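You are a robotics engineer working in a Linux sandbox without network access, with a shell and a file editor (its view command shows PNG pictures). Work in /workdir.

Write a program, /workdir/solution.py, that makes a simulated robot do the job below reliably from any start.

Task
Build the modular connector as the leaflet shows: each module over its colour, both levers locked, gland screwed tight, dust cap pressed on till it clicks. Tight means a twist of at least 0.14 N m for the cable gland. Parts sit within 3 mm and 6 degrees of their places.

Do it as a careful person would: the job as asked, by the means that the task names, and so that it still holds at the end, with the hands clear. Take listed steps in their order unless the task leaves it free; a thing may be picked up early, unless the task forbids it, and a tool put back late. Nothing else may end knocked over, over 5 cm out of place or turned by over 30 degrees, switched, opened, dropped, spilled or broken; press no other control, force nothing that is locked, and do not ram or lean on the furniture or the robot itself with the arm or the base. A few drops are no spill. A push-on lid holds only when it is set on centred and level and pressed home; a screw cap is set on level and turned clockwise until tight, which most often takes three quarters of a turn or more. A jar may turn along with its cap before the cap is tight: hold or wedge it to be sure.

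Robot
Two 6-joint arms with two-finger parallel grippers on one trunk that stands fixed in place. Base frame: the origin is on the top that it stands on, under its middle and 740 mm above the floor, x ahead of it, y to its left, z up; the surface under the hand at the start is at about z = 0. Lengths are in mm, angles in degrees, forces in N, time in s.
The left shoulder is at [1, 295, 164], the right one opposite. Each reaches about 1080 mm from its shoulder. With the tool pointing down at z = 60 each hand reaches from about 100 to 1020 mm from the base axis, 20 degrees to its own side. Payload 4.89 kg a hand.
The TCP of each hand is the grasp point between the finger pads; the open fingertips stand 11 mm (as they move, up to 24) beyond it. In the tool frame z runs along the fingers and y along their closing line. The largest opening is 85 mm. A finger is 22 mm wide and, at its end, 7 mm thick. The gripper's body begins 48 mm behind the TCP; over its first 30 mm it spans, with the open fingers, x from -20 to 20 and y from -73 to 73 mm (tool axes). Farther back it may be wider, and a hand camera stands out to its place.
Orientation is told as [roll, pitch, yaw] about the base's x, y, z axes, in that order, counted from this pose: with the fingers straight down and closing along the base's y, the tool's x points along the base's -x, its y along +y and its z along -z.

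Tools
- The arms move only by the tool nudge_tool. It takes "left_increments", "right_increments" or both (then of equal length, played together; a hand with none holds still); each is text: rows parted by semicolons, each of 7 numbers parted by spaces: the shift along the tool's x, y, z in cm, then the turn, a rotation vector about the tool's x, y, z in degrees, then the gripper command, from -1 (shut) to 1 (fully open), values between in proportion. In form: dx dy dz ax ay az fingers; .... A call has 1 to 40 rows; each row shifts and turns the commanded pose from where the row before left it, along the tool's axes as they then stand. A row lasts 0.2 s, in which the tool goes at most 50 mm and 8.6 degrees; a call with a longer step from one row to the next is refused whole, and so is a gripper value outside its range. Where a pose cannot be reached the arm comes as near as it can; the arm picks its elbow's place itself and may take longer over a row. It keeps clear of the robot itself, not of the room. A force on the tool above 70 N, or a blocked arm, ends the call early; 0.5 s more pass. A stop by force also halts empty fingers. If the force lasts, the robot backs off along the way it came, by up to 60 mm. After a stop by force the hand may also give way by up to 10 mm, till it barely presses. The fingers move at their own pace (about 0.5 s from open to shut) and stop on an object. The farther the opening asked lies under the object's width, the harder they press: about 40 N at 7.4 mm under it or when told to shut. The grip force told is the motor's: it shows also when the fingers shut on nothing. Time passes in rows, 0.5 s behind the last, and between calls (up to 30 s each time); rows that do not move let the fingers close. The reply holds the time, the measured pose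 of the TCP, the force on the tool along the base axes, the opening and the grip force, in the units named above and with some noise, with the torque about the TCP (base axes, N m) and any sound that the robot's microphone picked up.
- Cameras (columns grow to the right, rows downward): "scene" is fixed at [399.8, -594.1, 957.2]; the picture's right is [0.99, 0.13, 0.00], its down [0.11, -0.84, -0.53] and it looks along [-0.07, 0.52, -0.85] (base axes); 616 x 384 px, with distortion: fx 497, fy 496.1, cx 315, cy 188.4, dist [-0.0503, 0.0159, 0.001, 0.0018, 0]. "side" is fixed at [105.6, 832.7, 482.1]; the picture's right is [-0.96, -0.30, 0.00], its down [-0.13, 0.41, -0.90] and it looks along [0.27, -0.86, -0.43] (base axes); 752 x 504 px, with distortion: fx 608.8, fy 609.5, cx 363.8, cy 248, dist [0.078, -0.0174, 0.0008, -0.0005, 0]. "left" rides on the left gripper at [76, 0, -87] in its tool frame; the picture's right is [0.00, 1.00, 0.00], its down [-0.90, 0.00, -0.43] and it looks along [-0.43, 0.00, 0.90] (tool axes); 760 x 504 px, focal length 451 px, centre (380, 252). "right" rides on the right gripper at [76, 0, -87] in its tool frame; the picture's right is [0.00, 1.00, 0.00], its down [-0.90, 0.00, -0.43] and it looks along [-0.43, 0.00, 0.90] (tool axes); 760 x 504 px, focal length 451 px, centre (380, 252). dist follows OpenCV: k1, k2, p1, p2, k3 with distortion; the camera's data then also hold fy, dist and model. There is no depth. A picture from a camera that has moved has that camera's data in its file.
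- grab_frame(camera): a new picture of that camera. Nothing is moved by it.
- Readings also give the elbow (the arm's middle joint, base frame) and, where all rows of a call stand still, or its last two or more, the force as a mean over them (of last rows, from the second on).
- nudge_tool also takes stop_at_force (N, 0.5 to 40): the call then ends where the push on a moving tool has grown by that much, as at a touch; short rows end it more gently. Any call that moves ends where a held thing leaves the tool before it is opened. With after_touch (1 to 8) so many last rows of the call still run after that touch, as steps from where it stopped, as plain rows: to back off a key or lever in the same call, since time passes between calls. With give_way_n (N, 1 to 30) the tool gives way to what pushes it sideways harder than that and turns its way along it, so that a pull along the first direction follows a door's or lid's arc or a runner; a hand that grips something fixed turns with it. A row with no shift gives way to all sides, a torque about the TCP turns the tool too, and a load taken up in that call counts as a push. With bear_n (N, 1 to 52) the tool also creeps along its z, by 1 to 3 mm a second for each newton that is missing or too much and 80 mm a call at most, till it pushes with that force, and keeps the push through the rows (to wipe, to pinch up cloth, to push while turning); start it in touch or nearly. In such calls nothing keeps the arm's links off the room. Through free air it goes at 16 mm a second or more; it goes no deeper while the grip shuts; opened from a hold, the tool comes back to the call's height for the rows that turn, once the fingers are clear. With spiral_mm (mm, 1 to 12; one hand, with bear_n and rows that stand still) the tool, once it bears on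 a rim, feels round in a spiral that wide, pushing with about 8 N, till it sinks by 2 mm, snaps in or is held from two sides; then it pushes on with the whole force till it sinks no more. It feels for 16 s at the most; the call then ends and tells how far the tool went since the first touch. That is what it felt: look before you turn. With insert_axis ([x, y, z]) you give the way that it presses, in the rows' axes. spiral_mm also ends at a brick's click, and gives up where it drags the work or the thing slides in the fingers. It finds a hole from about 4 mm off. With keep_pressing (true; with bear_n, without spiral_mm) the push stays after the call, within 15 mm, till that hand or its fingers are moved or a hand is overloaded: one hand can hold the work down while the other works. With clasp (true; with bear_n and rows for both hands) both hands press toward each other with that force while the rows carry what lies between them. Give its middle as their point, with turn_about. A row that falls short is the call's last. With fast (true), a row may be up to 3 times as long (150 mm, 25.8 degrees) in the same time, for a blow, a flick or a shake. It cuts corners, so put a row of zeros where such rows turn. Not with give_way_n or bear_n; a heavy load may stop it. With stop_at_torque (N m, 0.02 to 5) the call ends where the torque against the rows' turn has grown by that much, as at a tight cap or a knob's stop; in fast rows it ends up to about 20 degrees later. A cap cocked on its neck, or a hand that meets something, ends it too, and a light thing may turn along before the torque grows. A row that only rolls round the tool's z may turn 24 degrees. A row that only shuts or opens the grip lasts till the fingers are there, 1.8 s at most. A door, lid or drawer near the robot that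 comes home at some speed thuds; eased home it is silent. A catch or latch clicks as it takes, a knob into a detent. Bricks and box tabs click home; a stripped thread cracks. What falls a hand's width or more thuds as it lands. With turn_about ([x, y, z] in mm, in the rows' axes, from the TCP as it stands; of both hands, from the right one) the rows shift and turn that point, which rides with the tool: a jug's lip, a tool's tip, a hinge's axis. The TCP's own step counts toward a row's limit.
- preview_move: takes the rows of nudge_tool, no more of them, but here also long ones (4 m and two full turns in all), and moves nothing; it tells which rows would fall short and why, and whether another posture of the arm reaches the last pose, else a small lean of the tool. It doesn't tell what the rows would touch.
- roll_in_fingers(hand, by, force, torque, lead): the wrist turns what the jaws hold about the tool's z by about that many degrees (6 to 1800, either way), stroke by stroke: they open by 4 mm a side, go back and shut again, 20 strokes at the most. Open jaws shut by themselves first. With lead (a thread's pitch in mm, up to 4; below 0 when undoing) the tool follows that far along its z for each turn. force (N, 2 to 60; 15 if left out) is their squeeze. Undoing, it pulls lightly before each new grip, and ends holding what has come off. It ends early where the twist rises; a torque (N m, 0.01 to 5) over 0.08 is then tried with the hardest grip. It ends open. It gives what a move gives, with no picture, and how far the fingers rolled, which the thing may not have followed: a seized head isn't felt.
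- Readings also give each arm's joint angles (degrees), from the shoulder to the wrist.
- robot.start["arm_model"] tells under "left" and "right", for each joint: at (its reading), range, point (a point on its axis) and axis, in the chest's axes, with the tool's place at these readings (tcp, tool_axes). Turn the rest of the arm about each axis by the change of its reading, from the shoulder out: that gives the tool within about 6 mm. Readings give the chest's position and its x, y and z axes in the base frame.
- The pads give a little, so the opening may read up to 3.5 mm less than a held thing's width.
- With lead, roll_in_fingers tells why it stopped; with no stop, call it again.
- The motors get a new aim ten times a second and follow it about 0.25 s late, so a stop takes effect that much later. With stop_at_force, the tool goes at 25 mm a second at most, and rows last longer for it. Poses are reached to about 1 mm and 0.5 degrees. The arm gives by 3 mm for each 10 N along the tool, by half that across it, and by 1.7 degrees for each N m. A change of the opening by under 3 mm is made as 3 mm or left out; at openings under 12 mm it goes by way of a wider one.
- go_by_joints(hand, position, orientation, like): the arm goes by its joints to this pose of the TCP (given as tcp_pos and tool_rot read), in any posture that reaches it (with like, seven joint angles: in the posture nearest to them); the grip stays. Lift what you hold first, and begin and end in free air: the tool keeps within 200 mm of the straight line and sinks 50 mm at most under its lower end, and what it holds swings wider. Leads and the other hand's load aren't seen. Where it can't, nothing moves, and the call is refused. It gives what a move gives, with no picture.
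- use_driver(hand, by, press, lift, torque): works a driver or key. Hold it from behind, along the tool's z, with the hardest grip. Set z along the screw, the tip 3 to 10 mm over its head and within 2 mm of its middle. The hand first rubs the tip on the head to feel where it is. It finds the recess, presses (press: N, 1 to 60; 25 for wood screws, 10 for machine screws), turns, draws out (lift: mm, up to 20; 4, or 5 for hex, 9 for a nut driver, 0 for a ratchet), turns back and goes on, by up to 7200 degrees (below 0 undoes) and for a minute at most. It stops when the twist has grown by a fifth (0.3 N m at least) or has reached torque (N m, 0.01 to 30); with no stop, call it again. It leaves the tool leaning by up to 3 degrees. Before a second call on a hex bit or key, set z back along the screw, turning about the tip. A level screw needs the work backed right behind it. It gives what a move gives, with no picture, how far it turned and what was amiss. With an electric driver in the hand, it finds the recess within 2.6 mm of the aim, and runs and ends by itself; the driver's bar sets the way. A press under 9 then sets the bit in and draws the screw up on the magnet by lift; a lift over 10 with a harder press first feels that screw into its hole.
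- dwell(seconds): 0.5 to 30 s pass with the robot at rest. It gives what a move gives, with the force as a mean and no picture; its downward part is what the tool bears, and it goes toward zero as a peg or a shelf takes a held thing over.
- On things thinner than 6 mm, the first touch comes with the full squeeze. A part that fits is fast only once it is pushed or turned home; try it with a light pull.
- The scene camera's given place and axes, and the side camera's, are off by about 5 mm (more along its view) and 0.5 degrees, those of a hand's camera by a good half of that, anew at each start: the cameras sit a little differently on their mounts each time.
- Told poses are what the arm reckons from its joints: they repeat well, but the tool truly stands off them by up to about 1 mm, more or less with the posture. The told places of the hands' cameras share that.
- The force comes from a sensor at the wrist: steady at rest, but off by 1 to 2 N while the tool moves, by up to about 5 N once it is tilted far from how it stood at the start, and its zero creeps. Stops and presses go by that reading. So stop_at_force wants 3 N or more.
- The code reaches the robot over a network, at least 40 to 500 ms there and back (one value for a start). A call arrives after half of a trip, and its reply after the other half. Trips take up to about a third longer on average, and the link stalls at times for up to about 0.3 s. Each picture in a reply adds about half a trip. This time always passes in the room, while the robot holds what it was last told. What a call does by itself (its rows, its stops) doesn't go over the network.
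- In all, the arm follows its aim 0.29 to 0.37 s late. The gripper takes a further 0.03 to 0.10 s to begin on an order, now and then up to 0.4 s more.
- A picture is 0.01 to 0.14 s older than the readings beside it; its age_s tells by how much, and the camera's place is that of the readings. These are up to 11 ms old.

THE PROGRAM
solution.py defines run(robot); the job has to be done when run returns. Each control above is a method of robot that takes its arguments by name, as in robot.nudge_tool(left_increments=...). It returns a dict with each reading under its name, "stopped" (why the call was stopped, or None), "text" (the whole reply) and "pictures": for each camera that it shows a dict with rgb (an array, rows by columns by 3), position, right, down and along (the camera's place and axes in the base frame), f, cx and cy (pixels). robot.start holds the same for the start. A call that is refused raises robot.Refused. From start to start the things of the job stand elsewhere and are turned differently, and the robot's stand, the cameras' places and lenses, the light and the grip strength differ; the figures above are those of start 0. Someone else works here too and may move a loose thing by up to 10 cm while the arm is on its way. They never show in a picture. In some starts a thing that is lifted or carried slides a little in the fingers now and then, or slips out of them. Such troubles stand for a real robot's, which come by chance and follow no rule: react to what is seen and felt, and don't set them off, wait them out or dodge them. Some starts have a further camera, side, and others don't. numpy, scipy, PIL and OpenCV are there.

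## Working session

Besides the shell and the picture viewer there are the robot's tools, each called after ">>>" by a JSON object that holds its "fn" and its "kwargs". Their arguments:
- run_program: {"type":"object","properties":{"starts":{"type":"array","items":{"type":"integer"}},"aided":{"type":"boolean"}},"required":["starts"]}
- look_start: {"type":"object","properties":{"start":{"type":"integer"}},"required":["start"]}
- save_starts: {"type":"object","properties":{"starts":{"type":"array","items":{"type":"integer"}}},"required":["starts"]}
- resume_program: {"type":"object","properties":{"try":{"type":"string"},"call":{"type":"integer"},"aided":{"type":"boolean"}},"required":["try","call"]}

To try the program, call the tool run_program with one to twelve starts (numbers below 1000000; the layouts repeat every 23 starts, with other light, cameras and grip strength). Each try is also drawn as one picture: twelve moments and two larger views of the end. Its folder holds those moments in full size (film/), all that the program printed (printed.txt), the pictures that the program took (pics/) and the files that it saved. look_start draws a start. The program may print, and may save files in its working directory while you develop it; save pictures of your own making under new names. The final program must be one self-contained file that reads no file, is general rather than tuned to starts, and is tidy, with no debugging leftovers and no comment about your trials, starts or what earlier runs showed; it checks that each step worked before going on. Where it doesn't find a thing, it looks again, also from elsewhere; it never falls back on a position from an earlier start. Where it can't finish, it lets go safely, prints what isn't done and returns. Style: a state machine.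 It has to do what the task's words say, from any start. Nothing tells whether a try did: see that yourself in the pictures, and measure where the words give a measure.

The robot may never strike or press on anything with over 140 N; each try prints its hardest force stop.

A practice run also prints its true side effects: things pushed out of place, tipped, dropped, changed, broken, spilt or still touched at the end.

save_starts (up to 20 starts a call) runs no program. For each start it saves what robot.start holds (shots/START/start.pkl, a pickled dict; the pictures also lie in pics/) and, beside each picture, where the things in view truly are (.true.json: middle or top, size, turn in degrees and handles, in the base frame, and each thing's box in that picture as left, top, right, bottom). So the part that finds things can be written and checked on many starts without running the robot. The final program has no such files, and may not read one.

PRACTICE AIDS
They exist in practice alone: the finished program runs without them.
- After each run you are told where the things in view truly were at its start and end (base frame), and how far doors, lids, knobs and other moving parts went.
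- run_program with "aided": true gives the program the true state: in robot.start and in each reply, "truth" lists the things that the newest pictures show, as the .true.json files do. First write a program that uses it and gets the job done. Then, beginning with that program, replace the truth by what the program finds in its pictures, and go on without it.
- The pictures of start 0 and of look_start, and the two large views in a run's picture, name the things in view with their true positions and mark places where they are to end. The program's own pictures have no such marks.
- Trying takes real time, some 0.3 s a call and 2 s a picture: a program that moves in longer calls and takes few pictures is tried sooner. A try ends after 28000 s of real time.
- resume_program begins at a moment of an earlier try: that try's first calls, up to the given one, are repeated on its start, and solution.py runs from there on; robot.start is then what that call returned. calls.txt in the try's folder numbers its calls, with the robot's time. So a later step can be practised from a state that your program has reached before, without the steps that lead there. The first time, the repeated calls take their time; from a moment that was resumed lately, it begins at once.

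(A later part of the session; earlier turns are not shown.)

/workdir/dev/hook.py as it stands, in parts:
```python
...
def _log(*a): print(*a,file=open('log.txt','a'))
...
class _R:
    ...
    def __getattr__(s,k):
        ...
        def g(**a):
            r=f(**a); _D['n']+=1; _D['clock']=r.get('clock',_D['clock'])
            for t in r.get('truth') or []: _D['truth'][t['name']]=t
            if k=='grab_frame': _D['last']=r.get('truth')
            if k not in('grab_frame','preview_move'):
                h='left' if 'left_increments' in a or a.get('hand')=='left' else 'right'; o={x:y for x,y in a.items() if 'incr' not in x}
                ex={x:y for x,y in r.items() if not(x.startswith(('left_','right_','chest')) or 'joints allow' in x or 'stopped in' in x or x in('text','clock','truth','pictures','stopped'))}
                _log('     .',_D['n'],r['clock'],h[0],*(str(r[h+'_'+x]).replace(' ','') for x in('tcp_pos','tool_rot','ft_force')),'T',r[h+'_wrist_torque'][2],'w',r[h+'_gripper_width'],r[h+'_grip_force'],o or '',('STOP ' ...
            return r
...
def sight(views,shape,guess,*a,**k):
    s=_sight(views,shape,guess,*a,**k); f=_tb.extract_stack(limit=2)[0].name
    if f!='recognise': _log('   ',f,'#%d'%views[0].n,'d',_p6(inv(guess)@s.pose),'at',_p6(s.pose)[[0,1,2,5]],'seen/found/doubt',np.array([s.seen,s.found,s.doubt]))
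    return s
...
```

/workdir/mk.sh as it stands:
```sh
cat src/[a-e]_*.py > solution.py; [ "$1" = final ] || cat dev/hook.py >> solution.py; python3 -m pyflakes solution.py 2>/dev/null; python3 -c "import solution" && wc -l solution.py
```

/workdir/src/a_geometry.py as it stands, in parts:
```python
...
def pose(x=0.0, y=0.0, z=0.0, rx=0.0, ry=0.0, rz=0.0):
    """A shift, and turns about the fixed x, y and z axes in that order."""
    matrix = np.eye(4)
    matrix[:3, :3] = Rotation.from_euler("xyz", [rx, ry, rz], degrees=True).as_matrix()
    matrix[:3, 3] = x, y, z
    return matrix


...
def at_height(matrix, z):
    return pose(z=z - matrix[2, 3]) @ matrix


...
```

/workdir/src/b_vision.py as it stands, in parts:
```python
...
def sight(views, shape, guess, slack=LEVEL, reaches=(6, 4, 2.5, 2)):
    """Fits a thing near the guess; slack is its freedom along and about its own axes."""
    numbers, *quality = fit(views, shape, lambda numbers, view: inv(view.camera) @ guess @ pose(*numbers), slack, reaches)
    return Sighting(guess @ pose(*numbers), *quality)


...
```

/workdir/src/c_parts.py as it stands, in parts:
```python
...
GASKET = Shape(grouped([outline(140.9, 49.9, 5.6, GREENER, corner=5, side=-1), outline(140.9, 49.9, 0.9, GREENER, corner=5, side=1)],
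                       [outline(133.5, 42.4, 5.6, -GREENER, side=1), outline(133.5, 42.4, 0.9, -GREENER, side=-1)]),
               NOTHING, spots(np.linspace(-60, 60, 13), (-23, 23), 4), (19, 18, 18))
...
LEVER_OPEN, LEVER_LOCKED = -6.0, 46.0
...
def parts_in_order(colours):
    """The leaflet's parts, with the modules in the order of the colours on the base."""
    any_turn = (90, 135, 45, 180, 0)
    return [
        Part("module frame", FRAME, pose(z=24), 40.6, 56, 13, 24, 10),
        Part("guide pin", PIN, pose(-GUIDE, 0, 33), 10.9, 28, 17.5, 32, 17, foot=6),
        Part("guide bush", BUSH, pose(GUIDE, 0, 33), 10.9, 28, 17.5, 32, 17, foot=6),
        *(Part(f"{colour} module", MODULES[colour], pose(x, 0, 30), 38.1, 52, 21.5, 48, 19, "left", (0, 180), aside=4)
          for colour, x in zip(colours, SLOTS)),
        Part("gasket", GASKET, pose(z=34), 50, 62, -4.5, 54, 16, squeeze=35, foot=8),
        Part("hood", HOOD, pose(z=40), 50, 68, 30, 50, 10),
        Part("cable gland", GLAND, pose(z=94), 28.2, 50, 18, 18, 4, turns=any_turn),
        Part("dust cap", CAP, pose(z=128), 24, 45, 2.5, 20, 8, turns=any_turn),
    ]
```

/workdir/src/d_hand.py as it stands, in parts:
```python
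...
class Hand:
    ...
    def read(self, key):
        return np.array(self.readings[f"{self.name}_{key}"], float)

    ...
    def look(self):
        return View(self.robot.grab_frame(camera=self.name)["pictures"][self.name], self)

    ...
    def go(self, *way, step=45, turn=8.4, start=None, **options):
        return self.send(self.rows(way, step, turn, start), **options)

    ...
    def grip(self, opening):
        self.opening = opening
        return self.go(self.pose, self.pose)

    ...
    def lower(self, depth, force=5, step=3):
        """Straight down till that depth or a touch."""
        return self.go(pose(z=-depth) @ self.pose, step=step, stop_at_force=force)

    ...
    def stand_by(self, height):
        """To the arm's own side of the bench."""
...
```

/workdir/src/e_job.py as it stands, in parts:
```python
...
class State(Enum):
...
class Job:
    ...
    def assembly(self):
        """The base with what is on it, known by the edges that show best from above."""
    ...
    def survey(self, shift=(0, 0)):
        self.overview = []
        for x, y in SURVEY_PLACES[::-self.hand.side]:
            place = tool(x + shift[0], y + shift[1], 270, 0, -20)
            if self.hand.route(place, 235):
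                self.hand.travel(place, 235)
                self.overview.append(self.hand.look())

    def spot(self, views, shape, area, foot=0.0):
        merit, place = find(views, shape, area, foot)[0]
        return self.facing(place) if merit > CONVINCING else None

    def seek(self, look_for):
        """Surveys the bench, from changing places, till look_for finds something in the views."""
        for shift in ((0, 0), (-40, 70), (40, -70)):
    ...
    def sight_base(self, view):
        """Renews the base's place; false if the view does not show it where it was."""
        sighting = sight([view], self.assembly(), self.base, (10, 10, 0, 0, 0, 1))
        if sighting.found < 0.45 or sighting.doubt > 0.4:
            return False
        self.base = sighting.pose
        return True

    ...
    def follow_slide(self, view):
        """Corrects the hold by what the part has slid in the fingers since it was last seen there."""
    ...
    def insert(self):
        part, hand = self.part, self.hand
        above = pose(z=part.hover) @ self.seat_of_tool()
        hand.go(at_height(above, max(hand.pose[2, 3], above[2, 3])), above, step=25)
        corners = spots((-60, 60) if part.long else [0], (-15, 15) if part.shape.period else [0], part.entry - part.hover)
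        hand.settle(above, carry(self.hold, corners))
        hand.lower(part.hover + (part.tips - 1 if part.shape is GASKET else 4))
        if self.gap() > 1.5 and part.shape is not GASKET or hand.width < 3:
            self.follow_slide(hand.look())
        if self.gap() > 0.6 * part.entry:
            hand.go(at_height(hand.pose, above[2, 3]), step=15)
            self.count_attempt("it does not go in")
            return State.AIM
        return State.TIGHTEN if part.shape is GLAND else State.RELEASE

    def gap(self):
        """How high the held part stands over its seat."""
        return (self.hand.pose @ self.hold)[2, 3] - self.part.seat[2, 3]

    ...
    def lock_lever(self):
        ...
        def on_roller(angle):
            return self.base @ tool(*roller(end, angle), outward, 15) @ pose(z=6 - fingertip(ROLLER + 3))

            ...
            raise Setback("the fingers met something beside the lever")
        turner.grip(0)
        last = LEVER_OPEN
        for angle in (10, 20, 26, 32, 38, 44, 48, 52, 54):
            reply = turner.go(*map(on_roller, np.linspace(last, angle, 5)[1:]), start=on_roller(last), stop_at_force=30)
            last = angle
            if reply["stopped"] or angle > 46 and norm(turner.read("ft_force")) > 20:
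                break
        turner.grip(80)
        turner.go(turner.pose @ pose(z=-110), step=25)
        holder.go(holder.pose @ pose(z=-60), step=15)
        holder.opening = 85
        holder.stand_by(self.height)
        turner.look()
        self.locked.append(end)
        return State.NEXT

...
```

```bash
cd /workdir && cut -c1-190 runs/029_start46/log.txt
```

```text
across [420.7  99.9 159. ] [-0.3 -0.1 -0.5] 35.7 0.7  ([421.0, 100.0, 147.0], -10.0, 0)
down [420.1 101.4  27. ] [ 0.1  0.2 -0.1] 35.7 1.2  ([421.0, 101.0, 15.0], -10.0, 0)
open [420.1 101.4  27. ] [0.2 0.  0. ] 62.4 0.1 None ([421.0, 101.0, 7.0], -10.0, 3)
ready [420.  101.3  22.4] [-0.2 -0.6 -0.2] 62.4 0.2 None ([421.0, 101.0, 7.0], -10.0, 3)
grip [420.  101.2  22.9] [-0.2 -0.5  0.6] 39.9 1.3 None ([421.0, 101.0, 7.0], -10.0, 3)
up [420.4 100.7 142.9] [ 0.1 -0.3 -0.5] 39.6 0.0  ([408.0, 33.0, 37.0], -19.0, 145)
over [238.2 -80.1 150.5] [ 0.  -0.5 -0.4] 39.6 0.1  ([404.0, 36.0, 11.0], -16.0, 170)
settled [238.1 -79.7 109.9] [ 0.9 -0.3  0. ] 39.6 0.1 None ([404.0, 36.0, 11.0], -16.0, 170)
lower [238.3 -79.8  94.7] [ 0.1 -0.4 -0.1] 39.6 0.0  ([404.0, 36.0, 11.0], -16.0, 170)
lower [238.2 -80.1  84.5] [0.4 0.  0.1] 39.6 0.1  ([404.0, 36.0, 11.0], -16.0, 170)
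lower [238.2 -80.   74.8] [ 0.3 -0.3  0. ] 39.6 0.0  ([404.0, 36.0, 11.0], -16.0, 170)
lower [238.  -80.3  70.2] [-0.1  0.2  0.9] 39.9 1.1 stopped in row 5 (right hand): the force on the tool changed ([404.0, 36.0, 11.0], -16.0, 170)
end [237.8 -80.5 130.4] [ 0.  -0.6 -0.3] 62.1 0.0 None ([404.0, 36.0, 11.0], -16.0, 170)
```

```bash
cd /workdir && grep -l -i gasket dev/e*.py; for r in runs/00[6-9]* runs/01[0-3]*; do if grep -q -i gasket $r/printed.txt 2>/dev/null; then echo == $r; grep -i -c gasket $r/printed.txt; fi; done; tail -n 14 dev/e8.py dev/e9.py | cut -c1-220; for s in 24 27 29 46; do echo $s; grep -A1 -E 'pic.*in tool' runs/026_start$s/log.txt | grep -B1 sight_held | grep -o 'in tool.*' | awk '{printf "%s ", $NF=="]"?$(NF-1):$NF}'; echo; done
```

```text
dev/e1.py
dev/e10.py
dev/e11.py
dev/e2.py
dev/e3.py
dev/e9.py
==> dev/e8.py <==
def run(robot):
    x=X(robot); H=x.R; R=down(-60); rec=[]
    H.go(((300,-100,200),R),((250,-80,100),R)); c=np.array([250,-80,100.])
    def note(t): rec.append((t,H.p.copy(),H.R.copy(),*H.pose(),x.last['right_joint angles']))
    for style in 'abc':
        for i in range(14):
            p=c+[0.2*i,0,0]; Q=down(-60+0.08*i)
            if style=='a': H.go((p+3*UP,down(-58.5)),(p,Q))
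            if style=='b': H.go((p+[6,6,6],rpy(2,2,-57)),(p,Q))
            if style=='c': H.go((p+[-4,0,0],down(-62)),(p,Q),(p,Q),(p,Q),(p,Q))
            note(style)
    pickle.dump(rec,open('rec.pkl','wb'))

==> dev/e9.py <==
        H=L; m=np.array(M[n],float)
        f=find(H,lift(FRAME,zf),b,130,b[2],'fr_'+n)
        m=find(H,MODULE,m,90,m[2],'mod_'+n)
        G=down(m[2]); zg=35-11+tip(38)
        H.go((at(m,4,0,zg+30),G,52)); H.exact(at(m,4,0,zg+20),G); H.by([0,0,-20]); H.grip(0); H.show('gripped')
        H.by([0,0,90],step=20); G=down(f[2]); zs=zg-20+26+zf; xs=(i-2.5)*17.4+4
        H.go((at(f,xs,0,zs+55),G)); H.exact(at(f,xs+err[0],err[1],zs+40),G); H.look(n+'_held1')
        H.by([0,0,-45],step=3,stop_at_force=5); H.show(f'touch {zs:.1f}')
        H.grip(50); H.by([0,0,60]); H.grip(85); H.look(n+'_in'); tr(x,n+' module','base housing')
    f=find(H,lift(FRAME,zf),b,130,b[2],'fr_g')
    g=find(H,GASKET,(304,118,-10),110,-10-90,'gask')
    G=down(g[2]); zg=5+tip(50)
    H.go((at(g,0,0,zg+30),G,64)); H.exact(at(g,0,0,zg+20),G); H.by([0,0,-20]); 
    for w in (52,49,46): H.grip(w); H.show(f'gasket grip {w}'); H.look(f'gask_{w}')
24
22.7] 22.7] 18.5] 19.1] 22.5] 23.4] 26.3] 27. 26. 26.7] 25.6] 26. 25.7] 26.3] 26. 26.5] 26.4] 26.9] 26.2] 26.8] 26.4] 26.2] 26.7] 27.4] 13.2] 13.7] 22. 21.3] 18.1] 17.2] 
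27
21.8] 20.9] 19.3] 19.5] 23.3] 23.6] 25.9] 26.4] 25.9] 26.9] 26.3] 31.5] 26. 26.4] 25.4] 
29
22.1] 21.6] 18.5] 18.3] 23. 23. 25.8] 26.2] 25.7] 27.2] 26.1] 28. 26.7] 26.7] 26.2] 27. 25. 26.2] 25.8] 25.8] 13.2] 13.1] 116.2] 
46
21.9] 21.6] 22.1] 21.7] 19.3] 19.7] 23. 23.4] 25.9] 25.9] 26.4] 27.1] 26. 26.3] 25.8] 26.2] 26. 27. 25.6] 26.1] 26.1] 26.2] 25.9] 26.1] 12.5] 12.4] 22.2] 99.9] 
```

```bash
cd /workdir && cut -c1-200 dev/e10.py; for r in runs/01[0-5]*; do grep -i -E 'gask|grip|lift' $r/printed.txt | tail -n 12 | cut -c1-170 | sed "s|^|${r:5:3} |"; done | head -50
```

```text
def run(robot):
    x=X(robot); L,R=x.L,x.R; H=L
    H.g=(45-42.7)/42.5
    H.grip(56); H.by([0,0,1])
    for w in (47.5,46,44,42,39,35):
        H.grip(w); H.show(f'grip {w}')
        H.by([0,0,8],step=3); H.show('lifted'); H.look(f'g2_{w}'); tr(x,'profile gasket')
        if x.truth['profile gasket']['centre'][2]>16: break
        H.grip(56); H.by([0,0,-8],step=3)
    zg=H.p[2]-8
    f=np.array([237.3,-81.4,-63.1]); G=down(f[2])
    H.go((H.p+[0,0,80],H.R),step=15); H.go((at(f,0,0,zg+85),G),step=25,ang=5); H.look('g3'); tr(x,'profile gasket','base housing')
    H.exact(at(f,0,0,zg+78),G); H.look('g4'); tr(x,'profile gasket','base housing')
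    H.by([0,0,-30],step=3,stop_at_force=3); H.show('a'); H.look('g5'); tr(x,'profile gasket','base housing')
    H.by([0,0,-18],step=3,stop_at_force=3); H.show('b'); H.look('g6'); tr(x,'profile gasket','base housing')
    H.grip(58); H.look('g7'); tr(x,'profile gasket','base housing')
    H.by([0,0,70]); H.grip(85); H.look('g8'); tr(x,'profile gasket','base housing')
```

```bash
cd /workdir && for r in $(grep -l 'grip 47.5' runs/*/printed.txt runs/*/log.txt 2>/dev/null); do echo $r; cut -c1-170 $r | head -32; done; grep -E 'sight_held' runs/026_start46/log.txt | awk '$0~/ 1\. +1\. |0\.9[0-9]* /' | cut -c1-120 | head -0
```

```text
runs/014_start0/log.txt
grip 47.5 282.3 [302.7, 117.4, 26.8] [-0.1, -0.2, -9.6] F [-0.2, 0.3, 0.6] T [-0.06, 0.0, 0.03] w 47.4 1.0
lifted 283.6 [302.5, 117.5, 34.3] [-0.1, -0.2, -9.6] F [0.1, 0.0, -0.5] T [0.01, 0.0, 0.01] w 47.4 0.3
   truth profile gasket [303.0, 118.0, 11.0] -10.0 0 [8.0, 14.0]
grip 46 288.1 [302.7, 117.5, 26.9] [0.0, -0.2, -9.7] F [0.5, 0.6, 0.7] T [-0.05, 0.05, 0.02] w 46.4 0.5
lifted 289.5 [302.4, 117.7, 34.4] [-0.1, -0.2, -9.6] F [-1.0, 0.3, 2.8] T [0.06, 0.0, 0.01] w 46.4 0.3
   truth profile gasket [303.0, 118.0, 11.0] -10.0 0 [8.0, 14.0]
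grip 44 294.8 [303.0, 117.7, 26.8] [-0.1, -0.2, -9.7] F [0.4, 0.1, 0.3] T [-0.01, 0.05, 0.02] w 44.8 0.7
lifted 297.2 [303.0, 117.6, 34.4] [-0.1, -0.2, -9.7] F [-0.5, 0.1, 1.7] T [0.02, 0.03, -0.01] w 44.5 0.3
   truth profile gasket [303.0, 118.0, 11.0] -10.0 2 [7.0, 15.0]
grip 42 301.8 [302.7, 117.7, 26.2] [-0.1, -0.2, -9.7] F [-0.1, 0.1, 1.4] T [0.0, 0.04, 0.01] w 42.2 1.2
lifted 303.2 [302.9, 117.5, 34.7] [-0.1, -0.2, -9.7] F [-1.5, 1.1, 5.6] T [-0.17, 0.01, 0.0] w 42.2 1.2
   truth profile gasket [303.0, 118.0, 11.0] -10.0 0 [8.0, 14.0]
grip 39 308.1 [302.8, 117.5, 26.1] [-0.1, -0.1, -9.7] F [-0.1, 0.0, 1.4] T [0.03, 0.04, 0.01] w 40.0 1.4
lifted 309.5 [302.9, 117.3, 35.2] [-0.1, -0.1, -9.7] F [0.1, -0.4, 2.0] T [0.0, -0.05, -0.02] w 39.7 2.0
   truth profile gasket [302.0, 118.0, 11.0] -10.0 0 [8.0, 14.0]
grip 35 314.0 [302.4, 117.4, 27.1] [-0.2, -0.1, -9.7] F [-0.4, -0.2, 2.2] T [-0.05, 0.0, -0.01] w 34.9 2.0
lifted 315.4 [302.6, 117.6, 34.1] [-0.1, -0.1, -9.7] F [-0.4, -0.4, 0.3] T [0.05, -0.06, 0.01] w 34.9 1.0
   truth profile gasket [303.0, 118.0, 18.0] -10.0 0 [15.0, 21.0]
   truth profile gasket [237.0, -80.0, 94.0] -63.0 0 [91.0, 98.0]
   truth base housing [238.0, -81.0, 17.0] -63.0 0 [0.0, 34.0]
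   exact 2 [ 0.  -0.3 -0.5] 0.27 [[0.0, -0.1, -0.0], [0.3, 0.4, -0.0]]
   truth profile gasket [238.0, -81.0, 89.0] -63.0 0 [85.0, 92.0]
   truth base housing [238.0, -81.0, 17.0] -63.0 0 [0.0, 34.0]
a 327.4 [237.3, -81.3, 74.4] [0.2, -0.1, -63.1] F [-0.1, -0.4, 0.8] T [0.06, -0.03, 0.02] w 49.9 39.8
   truth profile gasket [238.0, -81.0, 60.0] -63.0 0 [57.0, 64.0]
   truth base housing [238.0, -81.0, 17.0] -63.0 0 [0.0, 34.0]
b 329.6 [237.5, -81.6, 56.3] [0.2, 0.0, -63.1] F [0.1, 0.0, 0.7] T [-0.01, 0.01, 0.03] w 49.9 39.5
   truth profile gasket [238.0, -81.0, 42.0] -63.0 0 [39.0, 46.0]
   truth base housing [238.0, -81.0, 17.0] -63.0 0 [0.0, 34.0]
   truth profile gasket [238.0, -81.0, 37.0] -63.0 0 [34.0, 40.0]
   truth base housing [238.0, -81.0, 17.0] -63.0 0 [0.0, 34.0]
   truth profile gasket [238.0, -81.0, 37.0] -63.0 0 [34.0, 40.0]
```

```bash
cd /workdir && cat > tmp/ed.py <<'EOF'
def sub(f,a,b):
    f={'a':'src/a_geometry.py','b':'src/b_vision.py','c':'src/c_parts.py','d':'src/d_hand.py','e':'src/e_job.py','h':'dev/hook.py'}.get(f,f)
    s=open(f).read(); assert s.count(a)==1,(f,s.count(a),a); open(f,'w').write(s.replace(a,b))
def between(f,a,b,new):
    f={'a':'src/a_geometry.py','b':'src/b_vision.py','c':'src/c_parts.py','d':'src/d_hand.py','e':'src/e_job.py','h':'dev/hook.py'}.get(f,f)
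    s=open(f).read(); i=s.index(a); j=s.index(b,i) if b else len(s); open(f,'w').write(s[:i]+new+s[j:])
EOF
python3 - <<'EOF'
exec(open('tmp/ed.py').read())
sub('c','50, 62, -4.5, 54, 16, squeeze=35','50, 62, -5, 54, 36, squeeze=37')
sub('e','''        sighting = sight([view], self.assembly(), self.base, (10, 10, 0, 0, 0, 1))
''','''        sighting = max((sight([view], self.assembly(), self.base, (10, 10, 0, 0, 0, 1), reaches)
                        for reaches in ((6, 4, 2.5, 2), (20, 14, 9, 6, 4, 2.5, 2))), key=lambda sighting: sighting.found)
''')
sub('e','''        hand.lower(part.hover + (part.tips - 1 if part.shape is GASKET else 4))
        if self.gap() > 1.5 and part.shape is not GASKET or hand.width < 3:
''','''        if part.shape is GASKET:
            self.follow_slide(hand.look())
            hand.lower(self.gap() + part.tips - 1, force=4, step=2)
        else:
            hand.lower(part.hover + 4)
        if self.gap() > 1.5 and part.shape is not GASKET or hand.width < 3:
''')
sub('e','''        turner.grip(80)
        turner.go(turner.pose @ pose(z=-110), step=25)
        holder.go(holder.pose @ pose(z=-60), step=15)
        holder.opening = 85
        holder.stand_by(self.height)
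        turner.look()
''','''        turner.go(on_roller(LEVER_LOCKED), start=on_roller(last))
        turner.grip(80)
        holder.go(holder.pose @ pose(z=-60), step=15)
        holder.opening = 85
        holder.stand_by(self.height)
        turner.go(turner.pose @ pose(z=-110), step=25)
        turner.look()
''')
sub('e','''        self.hand.look()
        return State.GIVE_UP
''','''        self.hand.look()
        if self.hand.width < 3 or self.part.shape is GASKET:
            self.hand.opening = 85
            self.hand.go(at_height(self.hand.pose, 220))
            self.hand.look()
            self.survey()
        return State.GIVE_UP
''')
sub('h',"""or 'stopped in' in x""","""or 'stopped in' in x or 'stops so far' in x""")
sub('h',"r['stopped'][:40]","r['stopped'][:75]")
sub('h',"if f!='recognise': _log(","if f!='recognise' and(f!='sight_held' or s.found>.5): _log(")
EOF
sh mk.sh
```

```text
1187 solution.py
```

>>> {"fn": "run_program", "kwargs": {"starts": [47,48,49,50,51,52,53,54], "aided": true}}

```text
start 47: the program ran to its end; ended at 676 s after 489 calls; force stops 0; side effects: none; picture: runs/030_start47/film.png
truly, at the start (base frame, mm): base housing middle [254.0, -72.0, 17.0], turned -76.0 degrees; module frame middle [228.0, 260.0, 13.0], turned -105.0 degrees; guide pin middle [375.0, -60.0, 29.0], turned -90.0 degrees; guide bush middle [375.0, -100.0, 25.0], turned -90.0 degrees; power module middle [408.0, -172.0, 18.0], turned -62.0 degrees; pin module middle [164.0, -135.0, 18.0], turned -107.0 degrees; air module middle [370.0, -346.0, 18.0], turned -98.0 degrees; signal module middle [237.0, -258.0, 18.0], turned -100.0 degrees; control module middle [401.0, -250.0, 18.0], turned -81.0 degrees; earth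 module middle [273.0, -195.0, 18.0], turned -61.0 degrees; profile gasket middle [333.0, 107.0, 11.0], turned 0.0 degrees; connector hood middle [391.0, 249.0, 29.0], turned -104.0 degrees; cable gland middle [227.0, 380.0, 23.0], turned -121.0 degrees; dust cap middle [428.0, -47.0, 7.0], turned -63.0 degrees; leaflet middle [633.0, 17.0, 133.0], turned -76.0 degrees; parts carton middle [695.0, 450.0, 75.0], turned -87.0 degrees
truly, at the end (base frame, mm): base housing middle [267.0, -75.0, 17.0], turned -70.0 degrees; module frame middle [267.0, -75.0, 37.0], turned -70.0 degrees; guide pin middle [246.0, -20.0, 55.0], turned -71.0 degrees; guide bush middle [287.0, -131.0, 51.0], turned -85.0 degrees; power module middle [252.0, -34.0, 47.0], turned -70.0 degrees; pin module middle [258.0, -51.0, 47.0], turned -70.0 degrees; air module middle [264.0, -67.0, 47.0], turned -70.0 degrees; signal module middle [270.0, -83.0, 47.0], turned -70.0 degrees; control module middle [276.0, -99.0, 47.0], turned -70.0 degrees; earth module middle [282.0, -116.0, 47.0], turned -70.0 degrees; profile gasket middle [267.0, -75.0, 37.0], turned -70.0 degrees; connector hood middle [267.0, -75.0, 69.0], turned -70.0 degrees; cable gland middle [267.0, -75.0, 115.0], turned -170.0 degrees; dust cap middle [267.0, -75.0, 137.0], turned 6.0 degrees; right locking lever middle [292.0, -142.0, 48.0], turned to 52.0 degrees (shut 0.0, open 52.0); left locking lever middle [242.0, -7.0, 48.0], turned to 52.0 degrees (shut 0.0, open 52.0)
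truly, parts that move: right locking lever turns from 0 (shut) to 52 (open) degrees: -0 at the start, -0 to 52 on the way, 52 at the end; left locking lever turns from 0 (shut) to 52 (open) degrees: -0 at the start, -0 to 52 on the way, 52 at the end
The connector is built.

start 48: the program ran to its end; ended at 717 s after 558 calls; force stops 0; side effects: none; picture: runs/030_start48/film.png
truly, at the start (base frame, mm): base housing middle [241.0, -99.0, 17.0], turned -68.0 degrees; module frame middle [233.0, 246.0, 13.0], turned -82.0 degrees; guide pin middle [375.0, -60.0, 29.0], turned -90.0 degrees; guide bush middle [375.0, -100.0, 25.0], turned -90.0 degrees; power module middle [452.0, -154.0, 18.0], turned -81.0 degrees; pin module middle [335.0, -198.0, 18.0], turned -106.0 degrees; air module middle [377.0, -341.0, 18.0], turned -101.0 degrees; signal module middle [290.0, -310.0, 18.0], turned -84.0 degrees; control module middle [459.0, -217.0, 18.0], turned -93.0 degrees; earth module middle [280.0, -249.0, 18.0], turned -92.0 degrees; profile gasket middle [201.0, 80.0, 11.0], turned -12.0 degrees; connector hood middle [411.0, 287.0, 29.0], turned -73.0 degrees; cable gland middle [208.0, 376.0, 23.0], turned -92.0 degrees; dust cap middle [331.0, 52.0, 7.0], turned -100.0 degrees; parts carton middle [695.0, -420.0, 75.0], turned -92.0 degrees; leaflet middle [631.0, 10.0, 133.0], turned -98.0 degrees
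truly, at the end (base frame, mm): base housing middle [244.0, -100.0, 17.0], turned -67.0 degrees; module frame middle [244.0, -101.0, 37.0], turned -67.0 degrees; guide pin middle [222.0, -46.0, 55.0], turned -68.0 degrees; guide bush middle [267.0, -155.0, 51.0], turned -67.0 degrees; power module middle [228.0, -60.0, 47.0], turned -67.0 degrees; pin module middle [234.0, -76.0, 47.0], turned -68.0 degrees; air module middle [241.0, -93.0, 47.0], turned -67.0 degrees; signal module middle [247.0, -109.0, 47.0], turned -67.0 degrees; control module middle [254.0, -125.0, 47.0], turned -68.0 degrees; earth module middle [261.0, -141.0, 47.0], turned -67.0 degrees; profile gasket middle [244.0, -100.0, 37.0], turned -68.0 degrees; connector hood middle [244.0, -100.0, 69.0], turned -68.0 degrees; cable gland middle [244.0, -100.0, 116.0], turned 80.0 degrees; dust cap middle [244.0, -100.0, 138.0], turned -31.0 degrees; right locking lever middle [271.0, -167.0, 48.0], turned to 52.0 degrees (shut 0.0, open 52.0); left locking lever middle [216.0, -34.0, 48.0], turned to 52.0 degrees (shut 0.0, open 52.0)
truly, parts that move: right locking lever turns from 0 (shut) to 52 (open) degrees: -0 at the start, -0 to 52 on the way, 52 at the end; left locking lever turns from 0 (shut) to 52 (open) degrees: -0 at the start, -0 to 52 on the way, 52 at the end
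The connector is built.

start 49: the program ran to its end; ended at 597 s after 487 calls; force stops 0; side effects: none; picture: runs/030_start49/film.png
truly, at the start (base frame, mm): base housing middle [231.0, -64.0, 17.0], turned -82.0 degrees; module frame middle [159.0, 246.0, 13.0], turned -107.0 degrees; guide pin middle [375.0, -60.0, 29.0], turned -90.0 degrees; guide bush middle [375.0, -100.0, 25.0], turned -90.0 degrees; power module middle [411.0, -186.0, 18.0], turned -128.0 degrees; pin module middle [312.0, -154.0, 18.0], turned -102.0 degrees; air module middle [399.0, -320.0, 18.0], turned -117.0 degrees; signal module middle [270.0, -296.0, 18.0], turned -96.0 degrees; control module middle [391.0, -263.0, 18.0], turned -64.0 degrees; earth module middle [279.0, -235.0, 18.0], turned -118.0 degrees; profile gasket middle [410.0, 99.0, 11.0], turned 9.0 degrees; connector hood middle [397.0, 291.0, 29.0], turned -70.0 degrees; cable gland middle [309.0, 307.0, 23.0], turned -95.0 degrees; dust cap middle [453.0, -46.0, 7.0], turned -53.0 degrees; leaflet middle [636.0, 7.0, 133.0], turned -86.0 degrees; parts carton middle [695.0, -420.0, 75.0], turned -92.0 degrees
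truly, at the end (base frame, mm): base housing middle [233.0, -65.0, 17.0], turned -79.0 degrees; module frame middle [233.0, -65.0, 37.0], turned -79.0 degrees; guide pin middle [222.0, -6.0, 55.0], turned -79.0 degrees; guide bush middle [244.0, -123.0, 51.0], turned -79.0 degrees; power module middle [225.0, -22.0, 47.0], turned -79.0 degrees; pin module middle [228.0, -39.0, 47.0], turned -79.0 degrees; air module middle [232.0, -56.0, 47.0], turned -79.0 degrees; signal module middle [235.0, -73.0, 47.0], turned -79.0 degrees; control module middle [238.0, -90.0, 47.0], turned -79.0 degrees; earth module middle [241.0, -108.0, 47.0], turned -79.0 degrees; profile gasket middle [234.0, -65.0, 37.0], turned -79.0 degrees; connector hood middle [233.0, -64.0, 69.0], turned -79.0 degrees; cable gland middle [233.0, -64.0, 115.0], turned -149.0 degrees; dust cap middle [233.0, -64.0, 137.0], turned 21.0 degrees; right locking lever middle [246.0, -135.0, 48.0], turned to 52.0 degrees (shut 0.0, open 52.0); left locking lever middle [219.0, 6.0, 48.0], turned to 52.0 degrees (shut 0.0, open 52.0)
truly, parts that move: right locking lever turns from 0 (shut) to 52 (open) degrees: -0 at the start, -0 to 52 on the way, 52 at the end; left locking lever turns from 0 (shut) to 52 (open) degrees: -0 at the start, -0 to 52 on the way, 52 at the end
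The connector is built.

start 50: the program ran to its end; ended at 413 s after 332 calls; force stops 0; side effects: mc green is still touched; picture: runs/030_start50/film.png
truly, at the start (base frame, mm): base housing middle [248.0, -97.0, 17.0], turned -115.0 degrees; module frame middle [170.0, 220.0, 13.0], turned -91.0 degrees; guide pin middle [375.0, -60.0, 29.0], turned -90.0 degrees; guide bush middle [375.0, -100.0, 25.0], turned -90.0 degrees; power module middle [433.0, -137.0, 18.0], turned -60.0 degrees; pin module middle [377.0, -158.0, 18.0], turned -90.0 degrees; air module middle [380.0, -219.0, 18.0], turned -77.0 degrees; signal module middle [316.0, -302.0, 18.0], turned -105.0 degrees; control module middle [437.0, -183.0, 18.0], turned -86.0 degrees; earth module middle [235.0, -295.0, 18.0], turned -116.0 degrees; profile gasket middle [233.0, 44.0, 11.0], turned 7.0 degrees; connector hood middle [399.0, 284.0, 29.0], turned -64.0 degrees; cable gland middle [299.0, 396.0, 23.0], turned -56.0 degrees; dust cap middle [350.0, 42.0, 7.0], turned -107.0 degrees; leaflet middle [650.0, -29.0, 133.0], turned -106.0 degrees; parts carton middle [695.0, -420.0, 75.0], turned -92.0 degrees
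truly, at the end (base frame, mm): base housing middle [248.0, -98.0, 17.0], turned -115.0 degrees; module frame middle [248.0, -98.0, 37.0], turned -116.0 degrees; guide pin middle [273.0, -44.0, 55.0], turned -116.0 degrees; guide bush middle [222.0, -151.0, 51.0], turned -116.0 degrees; power module middle [266.0, -59.0, 47.0], turned -116.0 degrees; pin module middle [259.0, -75.0, 47.0], turned -116.0 degrees; air module middle [251.0, -90.0, 47.0], turned -116.0 degrees; signal module middle [244.0, -106.0, 47.0], turned -116.0 degrees; control module middle [237.0, -122.0, 47.0], turned -116.0 degrees; earth module middle [228.0, -138.0, 95.0], turned -116.0 degrees; profile gasket middle [233.0, 44.0, 11.0], turned 7.0 degrees; connector hood middle [399.0, 284.0, 29.0], turned -64.0 degrees; cable gland middle [299.0, 396.0, 23.0], turned -56.0 degrees; dust cap middle [350.0, 42.0, 7.0], turned -107.0 degrees; right locking lever middle [211.0, -175.0, 16.0], turned to -0.0 degrees (shut 0.0, open 52.0); left locking lever middle [284.0, -21.0, 16.0], turned to -0.0 degrees (shut 0.0, open 52.0)
truly, parts that move: right locking lever turns from 0 (shut) to 52 (open) degrees: -0 at the start, -0 to -0 on the way, -0 at the end; left locking lever turns from 0 (shut) to 52 (open) degrees: -0 at the start, -0 to -0 on the way, -0 at the end
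Not done: green module it does not go in

start 51: the program ran to its end; ended at 706 s after 505 calls; force stops 0; side effects: none; picture: runs/030_start51/film.png
truly, at the start (base frame, mm): base housing middle [253.0, -83.0, 17.0], turned -66.0 degrees; module frame middle [182.0, 280.0, 13.0], turned -115.0 degrees; guide pin middle [375.0, -60.0, 29.0], turned -90.0 degrees; guide bush middle [375.0, -100.0, 25.0], turned -90.0 degrees; power module middle [484.0, -109.0, 18.0], turned -120.0 degrees; pin module middle [381.0, -182.0, 18.0], turned -109.0 degrees; air module middle [374.0, -332.0, 18.0], turned -77.0 degrees; signal module middle [245.0, -346.0, 18.0], turned -72.0 degrees; control module middle [416.0, -265.0, 18.0], turned -124.0 degrees; earth module middle [274.0, -196.0, 18.0], turned -81.0 degrees; profile gasket middle [318.0, 114.0, 11.0], turned 32.0 degrees; connector hood middle [440.0, 280.0, 29.0], turned -71.0 degrees; cable gland middle [357.0, 415.0, 23.0], turned -114.0 degrees; dust cap middle [349.0, 8.0, 7.0], turned -88.0 degrees; parts carton middle [695.0, -420.0, 75.0], turned -92.0 degrees; leaflet middle [643.0, -50.0, 133.0], turned -89.0 degrees
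truly, at the end (base frame, mm): base housing middle [255.0, -82.0, 17.0], turned -65.0 degrees; module frame middle [255.0, -82.0, 37.0], turned -65.0 degrees; guide pin middle [231.0, -28.0, 55.0], turned -66.0 degrees; guide bush middle [280.0, -136.0, 51.0], turned -66.0 degrees; power module middle [237.0, -43.0, 47.0], turned -65.0 degrees; pin module middle [244.0, -59.0, 47.0], turned -66.0 degrees; air module middle [251.0, -75.0, 47.0], turned -65.0 degrees; signal module middle [259.0, -90.0, 47.0], turned -66.0 degrees; control module middle [266.0, -106.0, 47.0], turned -65.0 degrees; earth module middle [273.0, -122.0, 47.0], turned -65.0 degrees; profile gasket middle [256.0, -82.0, 37.0], turned -65.0 degrees; connector hood middle [256.0, -82.0, 69.0], turned -65.0 degrees; cable gland middle [256.0, -82.0, 116.0], turned 39.0 degrees; dust cap middle [256.0, -82.0, 138.0], turned -18.0 degrees; right locking lever middle [284.0, -147.0, 48.0], turned to 52.0 degrees (shut 0.0, open 52.0); left locking lever middle [225.0, -17.0, 48.0], turned to 52.0 degrees (shut 0.0, open 52.0)
truly, parts that move: right locking lever turns from 0 (shut) to 52 (open) degrees: -0 at the start, -0 to 52 on the way, 52 at the end; left locking lever turns from 0 (shut) to 52 (open) degrees: -0 at the start, -0 to 52 on the way, 52 at the end
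The connector is built.

start 52: the program ran to its end; ended at 705 s after 518 calls; force stops 0; side effects: none; picture: runs/030_start52/film.png
truly, at the start (base frame, mm): base housing middle [235.0, -98.0, 17.0], turned -81.0 degrees; module frame middle [247.0, 265.0, 13.0], turned -88.0 degrees; guide pin middle [375.0, -60.0, 29.0], turned -90.0 degrees; guide bush middle [375.0, -100.0, 25.0], turned -90.0 degrees; power module middle [317.0, -167.0, 18.0], turned -115.0 degrees; pin module middle [317.0, -221.0, 18.0], turned -96.0 degrees; air module middle [358.0, -357.0, 18.0], turned -121.0 degrees; signal module middle [339.0, -299.0, 18.0], turned -60.0 degrees; control module middle [446.0, -243.0, 18.0], turned -68.0 degrees; earth module middle [393.0, -163.0, 18.0], turned -90.0 degrees; profile gasket middle [165.0, 55.0, 11.0], turned 22.0 degrees; connector hood middle [440.0, 273.0, 29.0], turned -124.0 degrees; cable gland middle [260.0, 405.0, 23.0], turned -103.0 degrees; dust cap middle [294.0, 68.0, 7.0], turned -129.0 degrees; parts carton middle [695.0, -420.0, 75.0], turned -92.0 degrees; leaflet middle [664.0, -23.0, 133.0], turned -94.0 degrees
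truly, at the end (base frame, mm): base housing middle [238.0, -100.0, 17.0], turned -80.0 degrees; module frame middle [238.0, -100.0, 37.0], turned -80.0 degrees; guide pin middle [228.0, -41.0, 55.0], turned -80.0 degrees; guide bush middle [248.0, -159.0, 51.0], turned -80.0 degrees; power module middle [231.0, -58.0, 47.0], turned -80.0 degrees; pin module middle [234.0, -75.0, 47.0], turned -80.0 degrees; air module middle [237.0, -92.0, 47.0], turned -80.0 degrees; signal module middle [240.0, -109.0, 47.0], turned -80.0 degrees; control module middle [243.0, -126.0, 47.0], turned -80.0 degrees; earth module middle [246.0, -143.0, 47.0], turned -80.0 degrees; profile gasket middle [238.0, -100.0, 37.0], turned -80.0 degrees; connector hood middle [239.0, -100.0, 69.0], turned -80.0 degrees; cable gland middle [239.0, -100.0, 115.0], turned -121.0 degrees; dust cap middle [239.0, -100.0, 137.0], turned -59.0 degrees; right locking lever middle [250.0, -170.0, 48.0], turned to 52.0 degrees (shut 0.0, open 52.0); left locking lever middle [226.0, -29.0, 48.0], turned to 52.0 degrees (shut 0.0, open 52.0)
truly, parts that move: right locking lever turns from 0 (shut) to 52 (open) degrees: -0 at the start, -0 to 52 on the way, 52 at the end; left locking lever turns from 0 (shut) to 52 (open) degrees: -0 at the start, -0 to 52 on the way, 52 at the end
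The connector is built.

start 53: the program ran to its end; ended at 756 s after 481 calls; force stops 0; side effects: mc cap is still touched; picture: runs/030_start53/film.png
truly, at the start (base frame, mm): base housing middle [257.0, -60.0, 17.0], turned -95.0 degrees; module frame middle [165.0, 157.0, 13.0], turned -83.0 degrees; guide pin middle [375.0, -60.0, 29.0], turned -90.0 degrees; guide bush middle [375.0, -100.0, 25.0], turned -90.0 degrees; power module middle [418.0, -179.0, 18.0], turned -130.0 degrees; pin module middle [290.0, -218.0, 18.0], turned -116.0 degrees; air module middle [236.0, -337.0, 18.0], turned -122.0 degrees; signal module middle [185.0, -208.0, 18.0], turned -58.0 degrees; control module middle [479.0, -168.0, 18.0], turned -68.0 degrees; earth module middle [384.0, -243.0, 18.0], turned -84.0 degrees; profile gasket middle [365.0, 104.0, 11.0], turned 11.0 degrees; connector hood middle [451.0, 250.0, 29.0], turned -78.0 degrees; cable gland middle [240.0, 374.0, 23.0], turned -66.0 degrees; dust cap middle [436.0, -97.0, 7.0], turned -108.0 degrees; parts carton middle [695.0, -420.0, 75.0], turned -92.0 degrees; leaflet middle [618.0, -25.0, 133.0], turned -90.0 degrees
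truly, at the end (base frame, mm): base housing middle [272.0, -64.0, 17.0], turned -84.0 degrees; guide pin middle [267.0, -5.0, 55.0], turned -84.0 degrees; guide bush middle [279.0, -123.0, 51.0], turned -84.0 degrees; power module middle [269.0, -21.0, 47.0], turned -84.0 degrees; pin module middle [270.0, -38.0, 47.0], turned -84.0 degrees; air module middle [272.0, -56.0, 47.0], turned -84.0 degrees; control module middle [275.0, -90.0, 47.0], turned -84.0 degrees; earth module middle [277.0, -107.0, 47.0], turned -84.0 degrees; profile gasket middle [273.0, -63.0, 37.0], turned -84.0 degrees; connector hood middle [274.0, -64.0, 69.0], turned -84.0 degrees; cable gland middle [274.0, -64.0, 115.0], turned -57.0 degrees; dust cap middle [232.0, -52.0, 195.0], turned -36.0 degrees; left locking lever middle [265.0, 8.0, 48.0], turned to 52.0 degrees (shut 0.0, open 52.0); right locking lever middle [279.0, -135.0, 48.0], turned to 52.0 degrees (shut 0.0, open 52.0); gasket rest middle [365.0, 104.0, 4.0], turned 11.0 degrees; leaflet middle [618.0, -25.0, 133.0], turned -90.0 degrees
truly, parts that move: right locking lever turns from 0 (shut) to 52 (open) degrees: -0 at the start, -0 to 52 on the way, 52 at the end; left locking lever turns from 0 (shut) to 52 (open) degrees: -0 at the start, -0 to 52 on the way, 52 at the end
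Not done: dust cap the base is not where it was

start 54: the program ran to its end; ended at 618 s after 499 calls; force stops 0; side effects: mc cap is still touched; picture: runs/030_start54/film.png
truly, at the start (base frame, mm): base housing middle [230.0, -82.0, 17.0], turned -70.0 degrees; module frame middle [156.0, 158.0, 13.0], turned -82.0 degrees; guide pin middle [375.0, -60.0, 29.0], turned -90.0 degrees; guide bush middle [375.0, -100.0, 25.0], turned -90.0 degrees; power module middle [435.0, -74.0, 18.0], turned -113.0 degrees; pin module middle [338.0, -182.0, 18.0], turned -88.0 degrees; air module middle [427.0, -273.0, 18.0], turned -62.0 degrees; signal module middle [194.0, -201.0, 18.0], turned -103.0 degrees; control module middle [363.0, -217.0, 18.0], turned -96.0 degrees; earth module middle [274.0, -222.0, 18.0], turned -75.0 degrees; profile gasket middle [342.0, 144.0, 11.0], turned -19.0 degrees; connector hood middle [386.0, 291.0, 29.0], turned -97.0 degrees; cable gland middle [227.0, 406.0, 23.0], turned -92.0 degrees; dust cap middle [324.0, -23.0, 7.0], turned -76.0 degrees; parts carton middle [695.0, -420.0, 75.0], turned -92.0 degrees; leaflet middle [647.0, 34.0, 133.0], turned -84.0 degrees
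truly, at the end (base frame, mm): base housing middle [233.0, -82.0, 17.0], turned -43.0 degrees; module frame middle [233.0, -82.0, 37.0], turned -43.0 degrees; guide pin middle [189.0, -42.0, 55.0], turned -24.0 degrees; guide bush middle [276.0, -123.0, 51.0], turned -43.0 degrees; power module middle [201.0, -53.0, 47.0], turned -43.0 degrees; pin module middle [214.0, -65.0, 47.0], turned -43.0 degrees; air module middle [227.0, -77.0, 47.0], turned -43.0 degrees; signal module middle [239.0, -89.0, 47.0], turned -43.0 degrees; control module middle [252.0, -100.0, 47.0], turned -43.0 degrees; earth module middle [265.0, -112.0, 47.0], turned -43.0 degrees; profile gasket middle [233.0, -83.0, 37.0], turned -42.0 degrees; connector hood middle [233.0, -83.0, 69.0], turned -42.0 degrees; cable gland middle [233.0, -83.0, 115.0], turned -140.0 degrees; dust cap middle [207.0, -73.0, 195.0], turned -5.0 degrees; left locking lever middle [180.0, -33.0, 48.0], turned to 52.0 degrees (shut 0.0, open 52.0); right locking lever middle [285.0, -131.0, 48.0], turned to 52.0 degrees (shut 0.0, open 52.0)
truly, parts that move: right locking lever turns from 0 (shut) to 52 (open) degrees: -0 at the start, -0 to 52 on the way, 52 at the end; left locking lever turns from 0 (shut) to 52 (open) degrees: -0 at the start, -0 to 52 on the way, 52 at the end
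Not done: dust cap the base is not where it was
```

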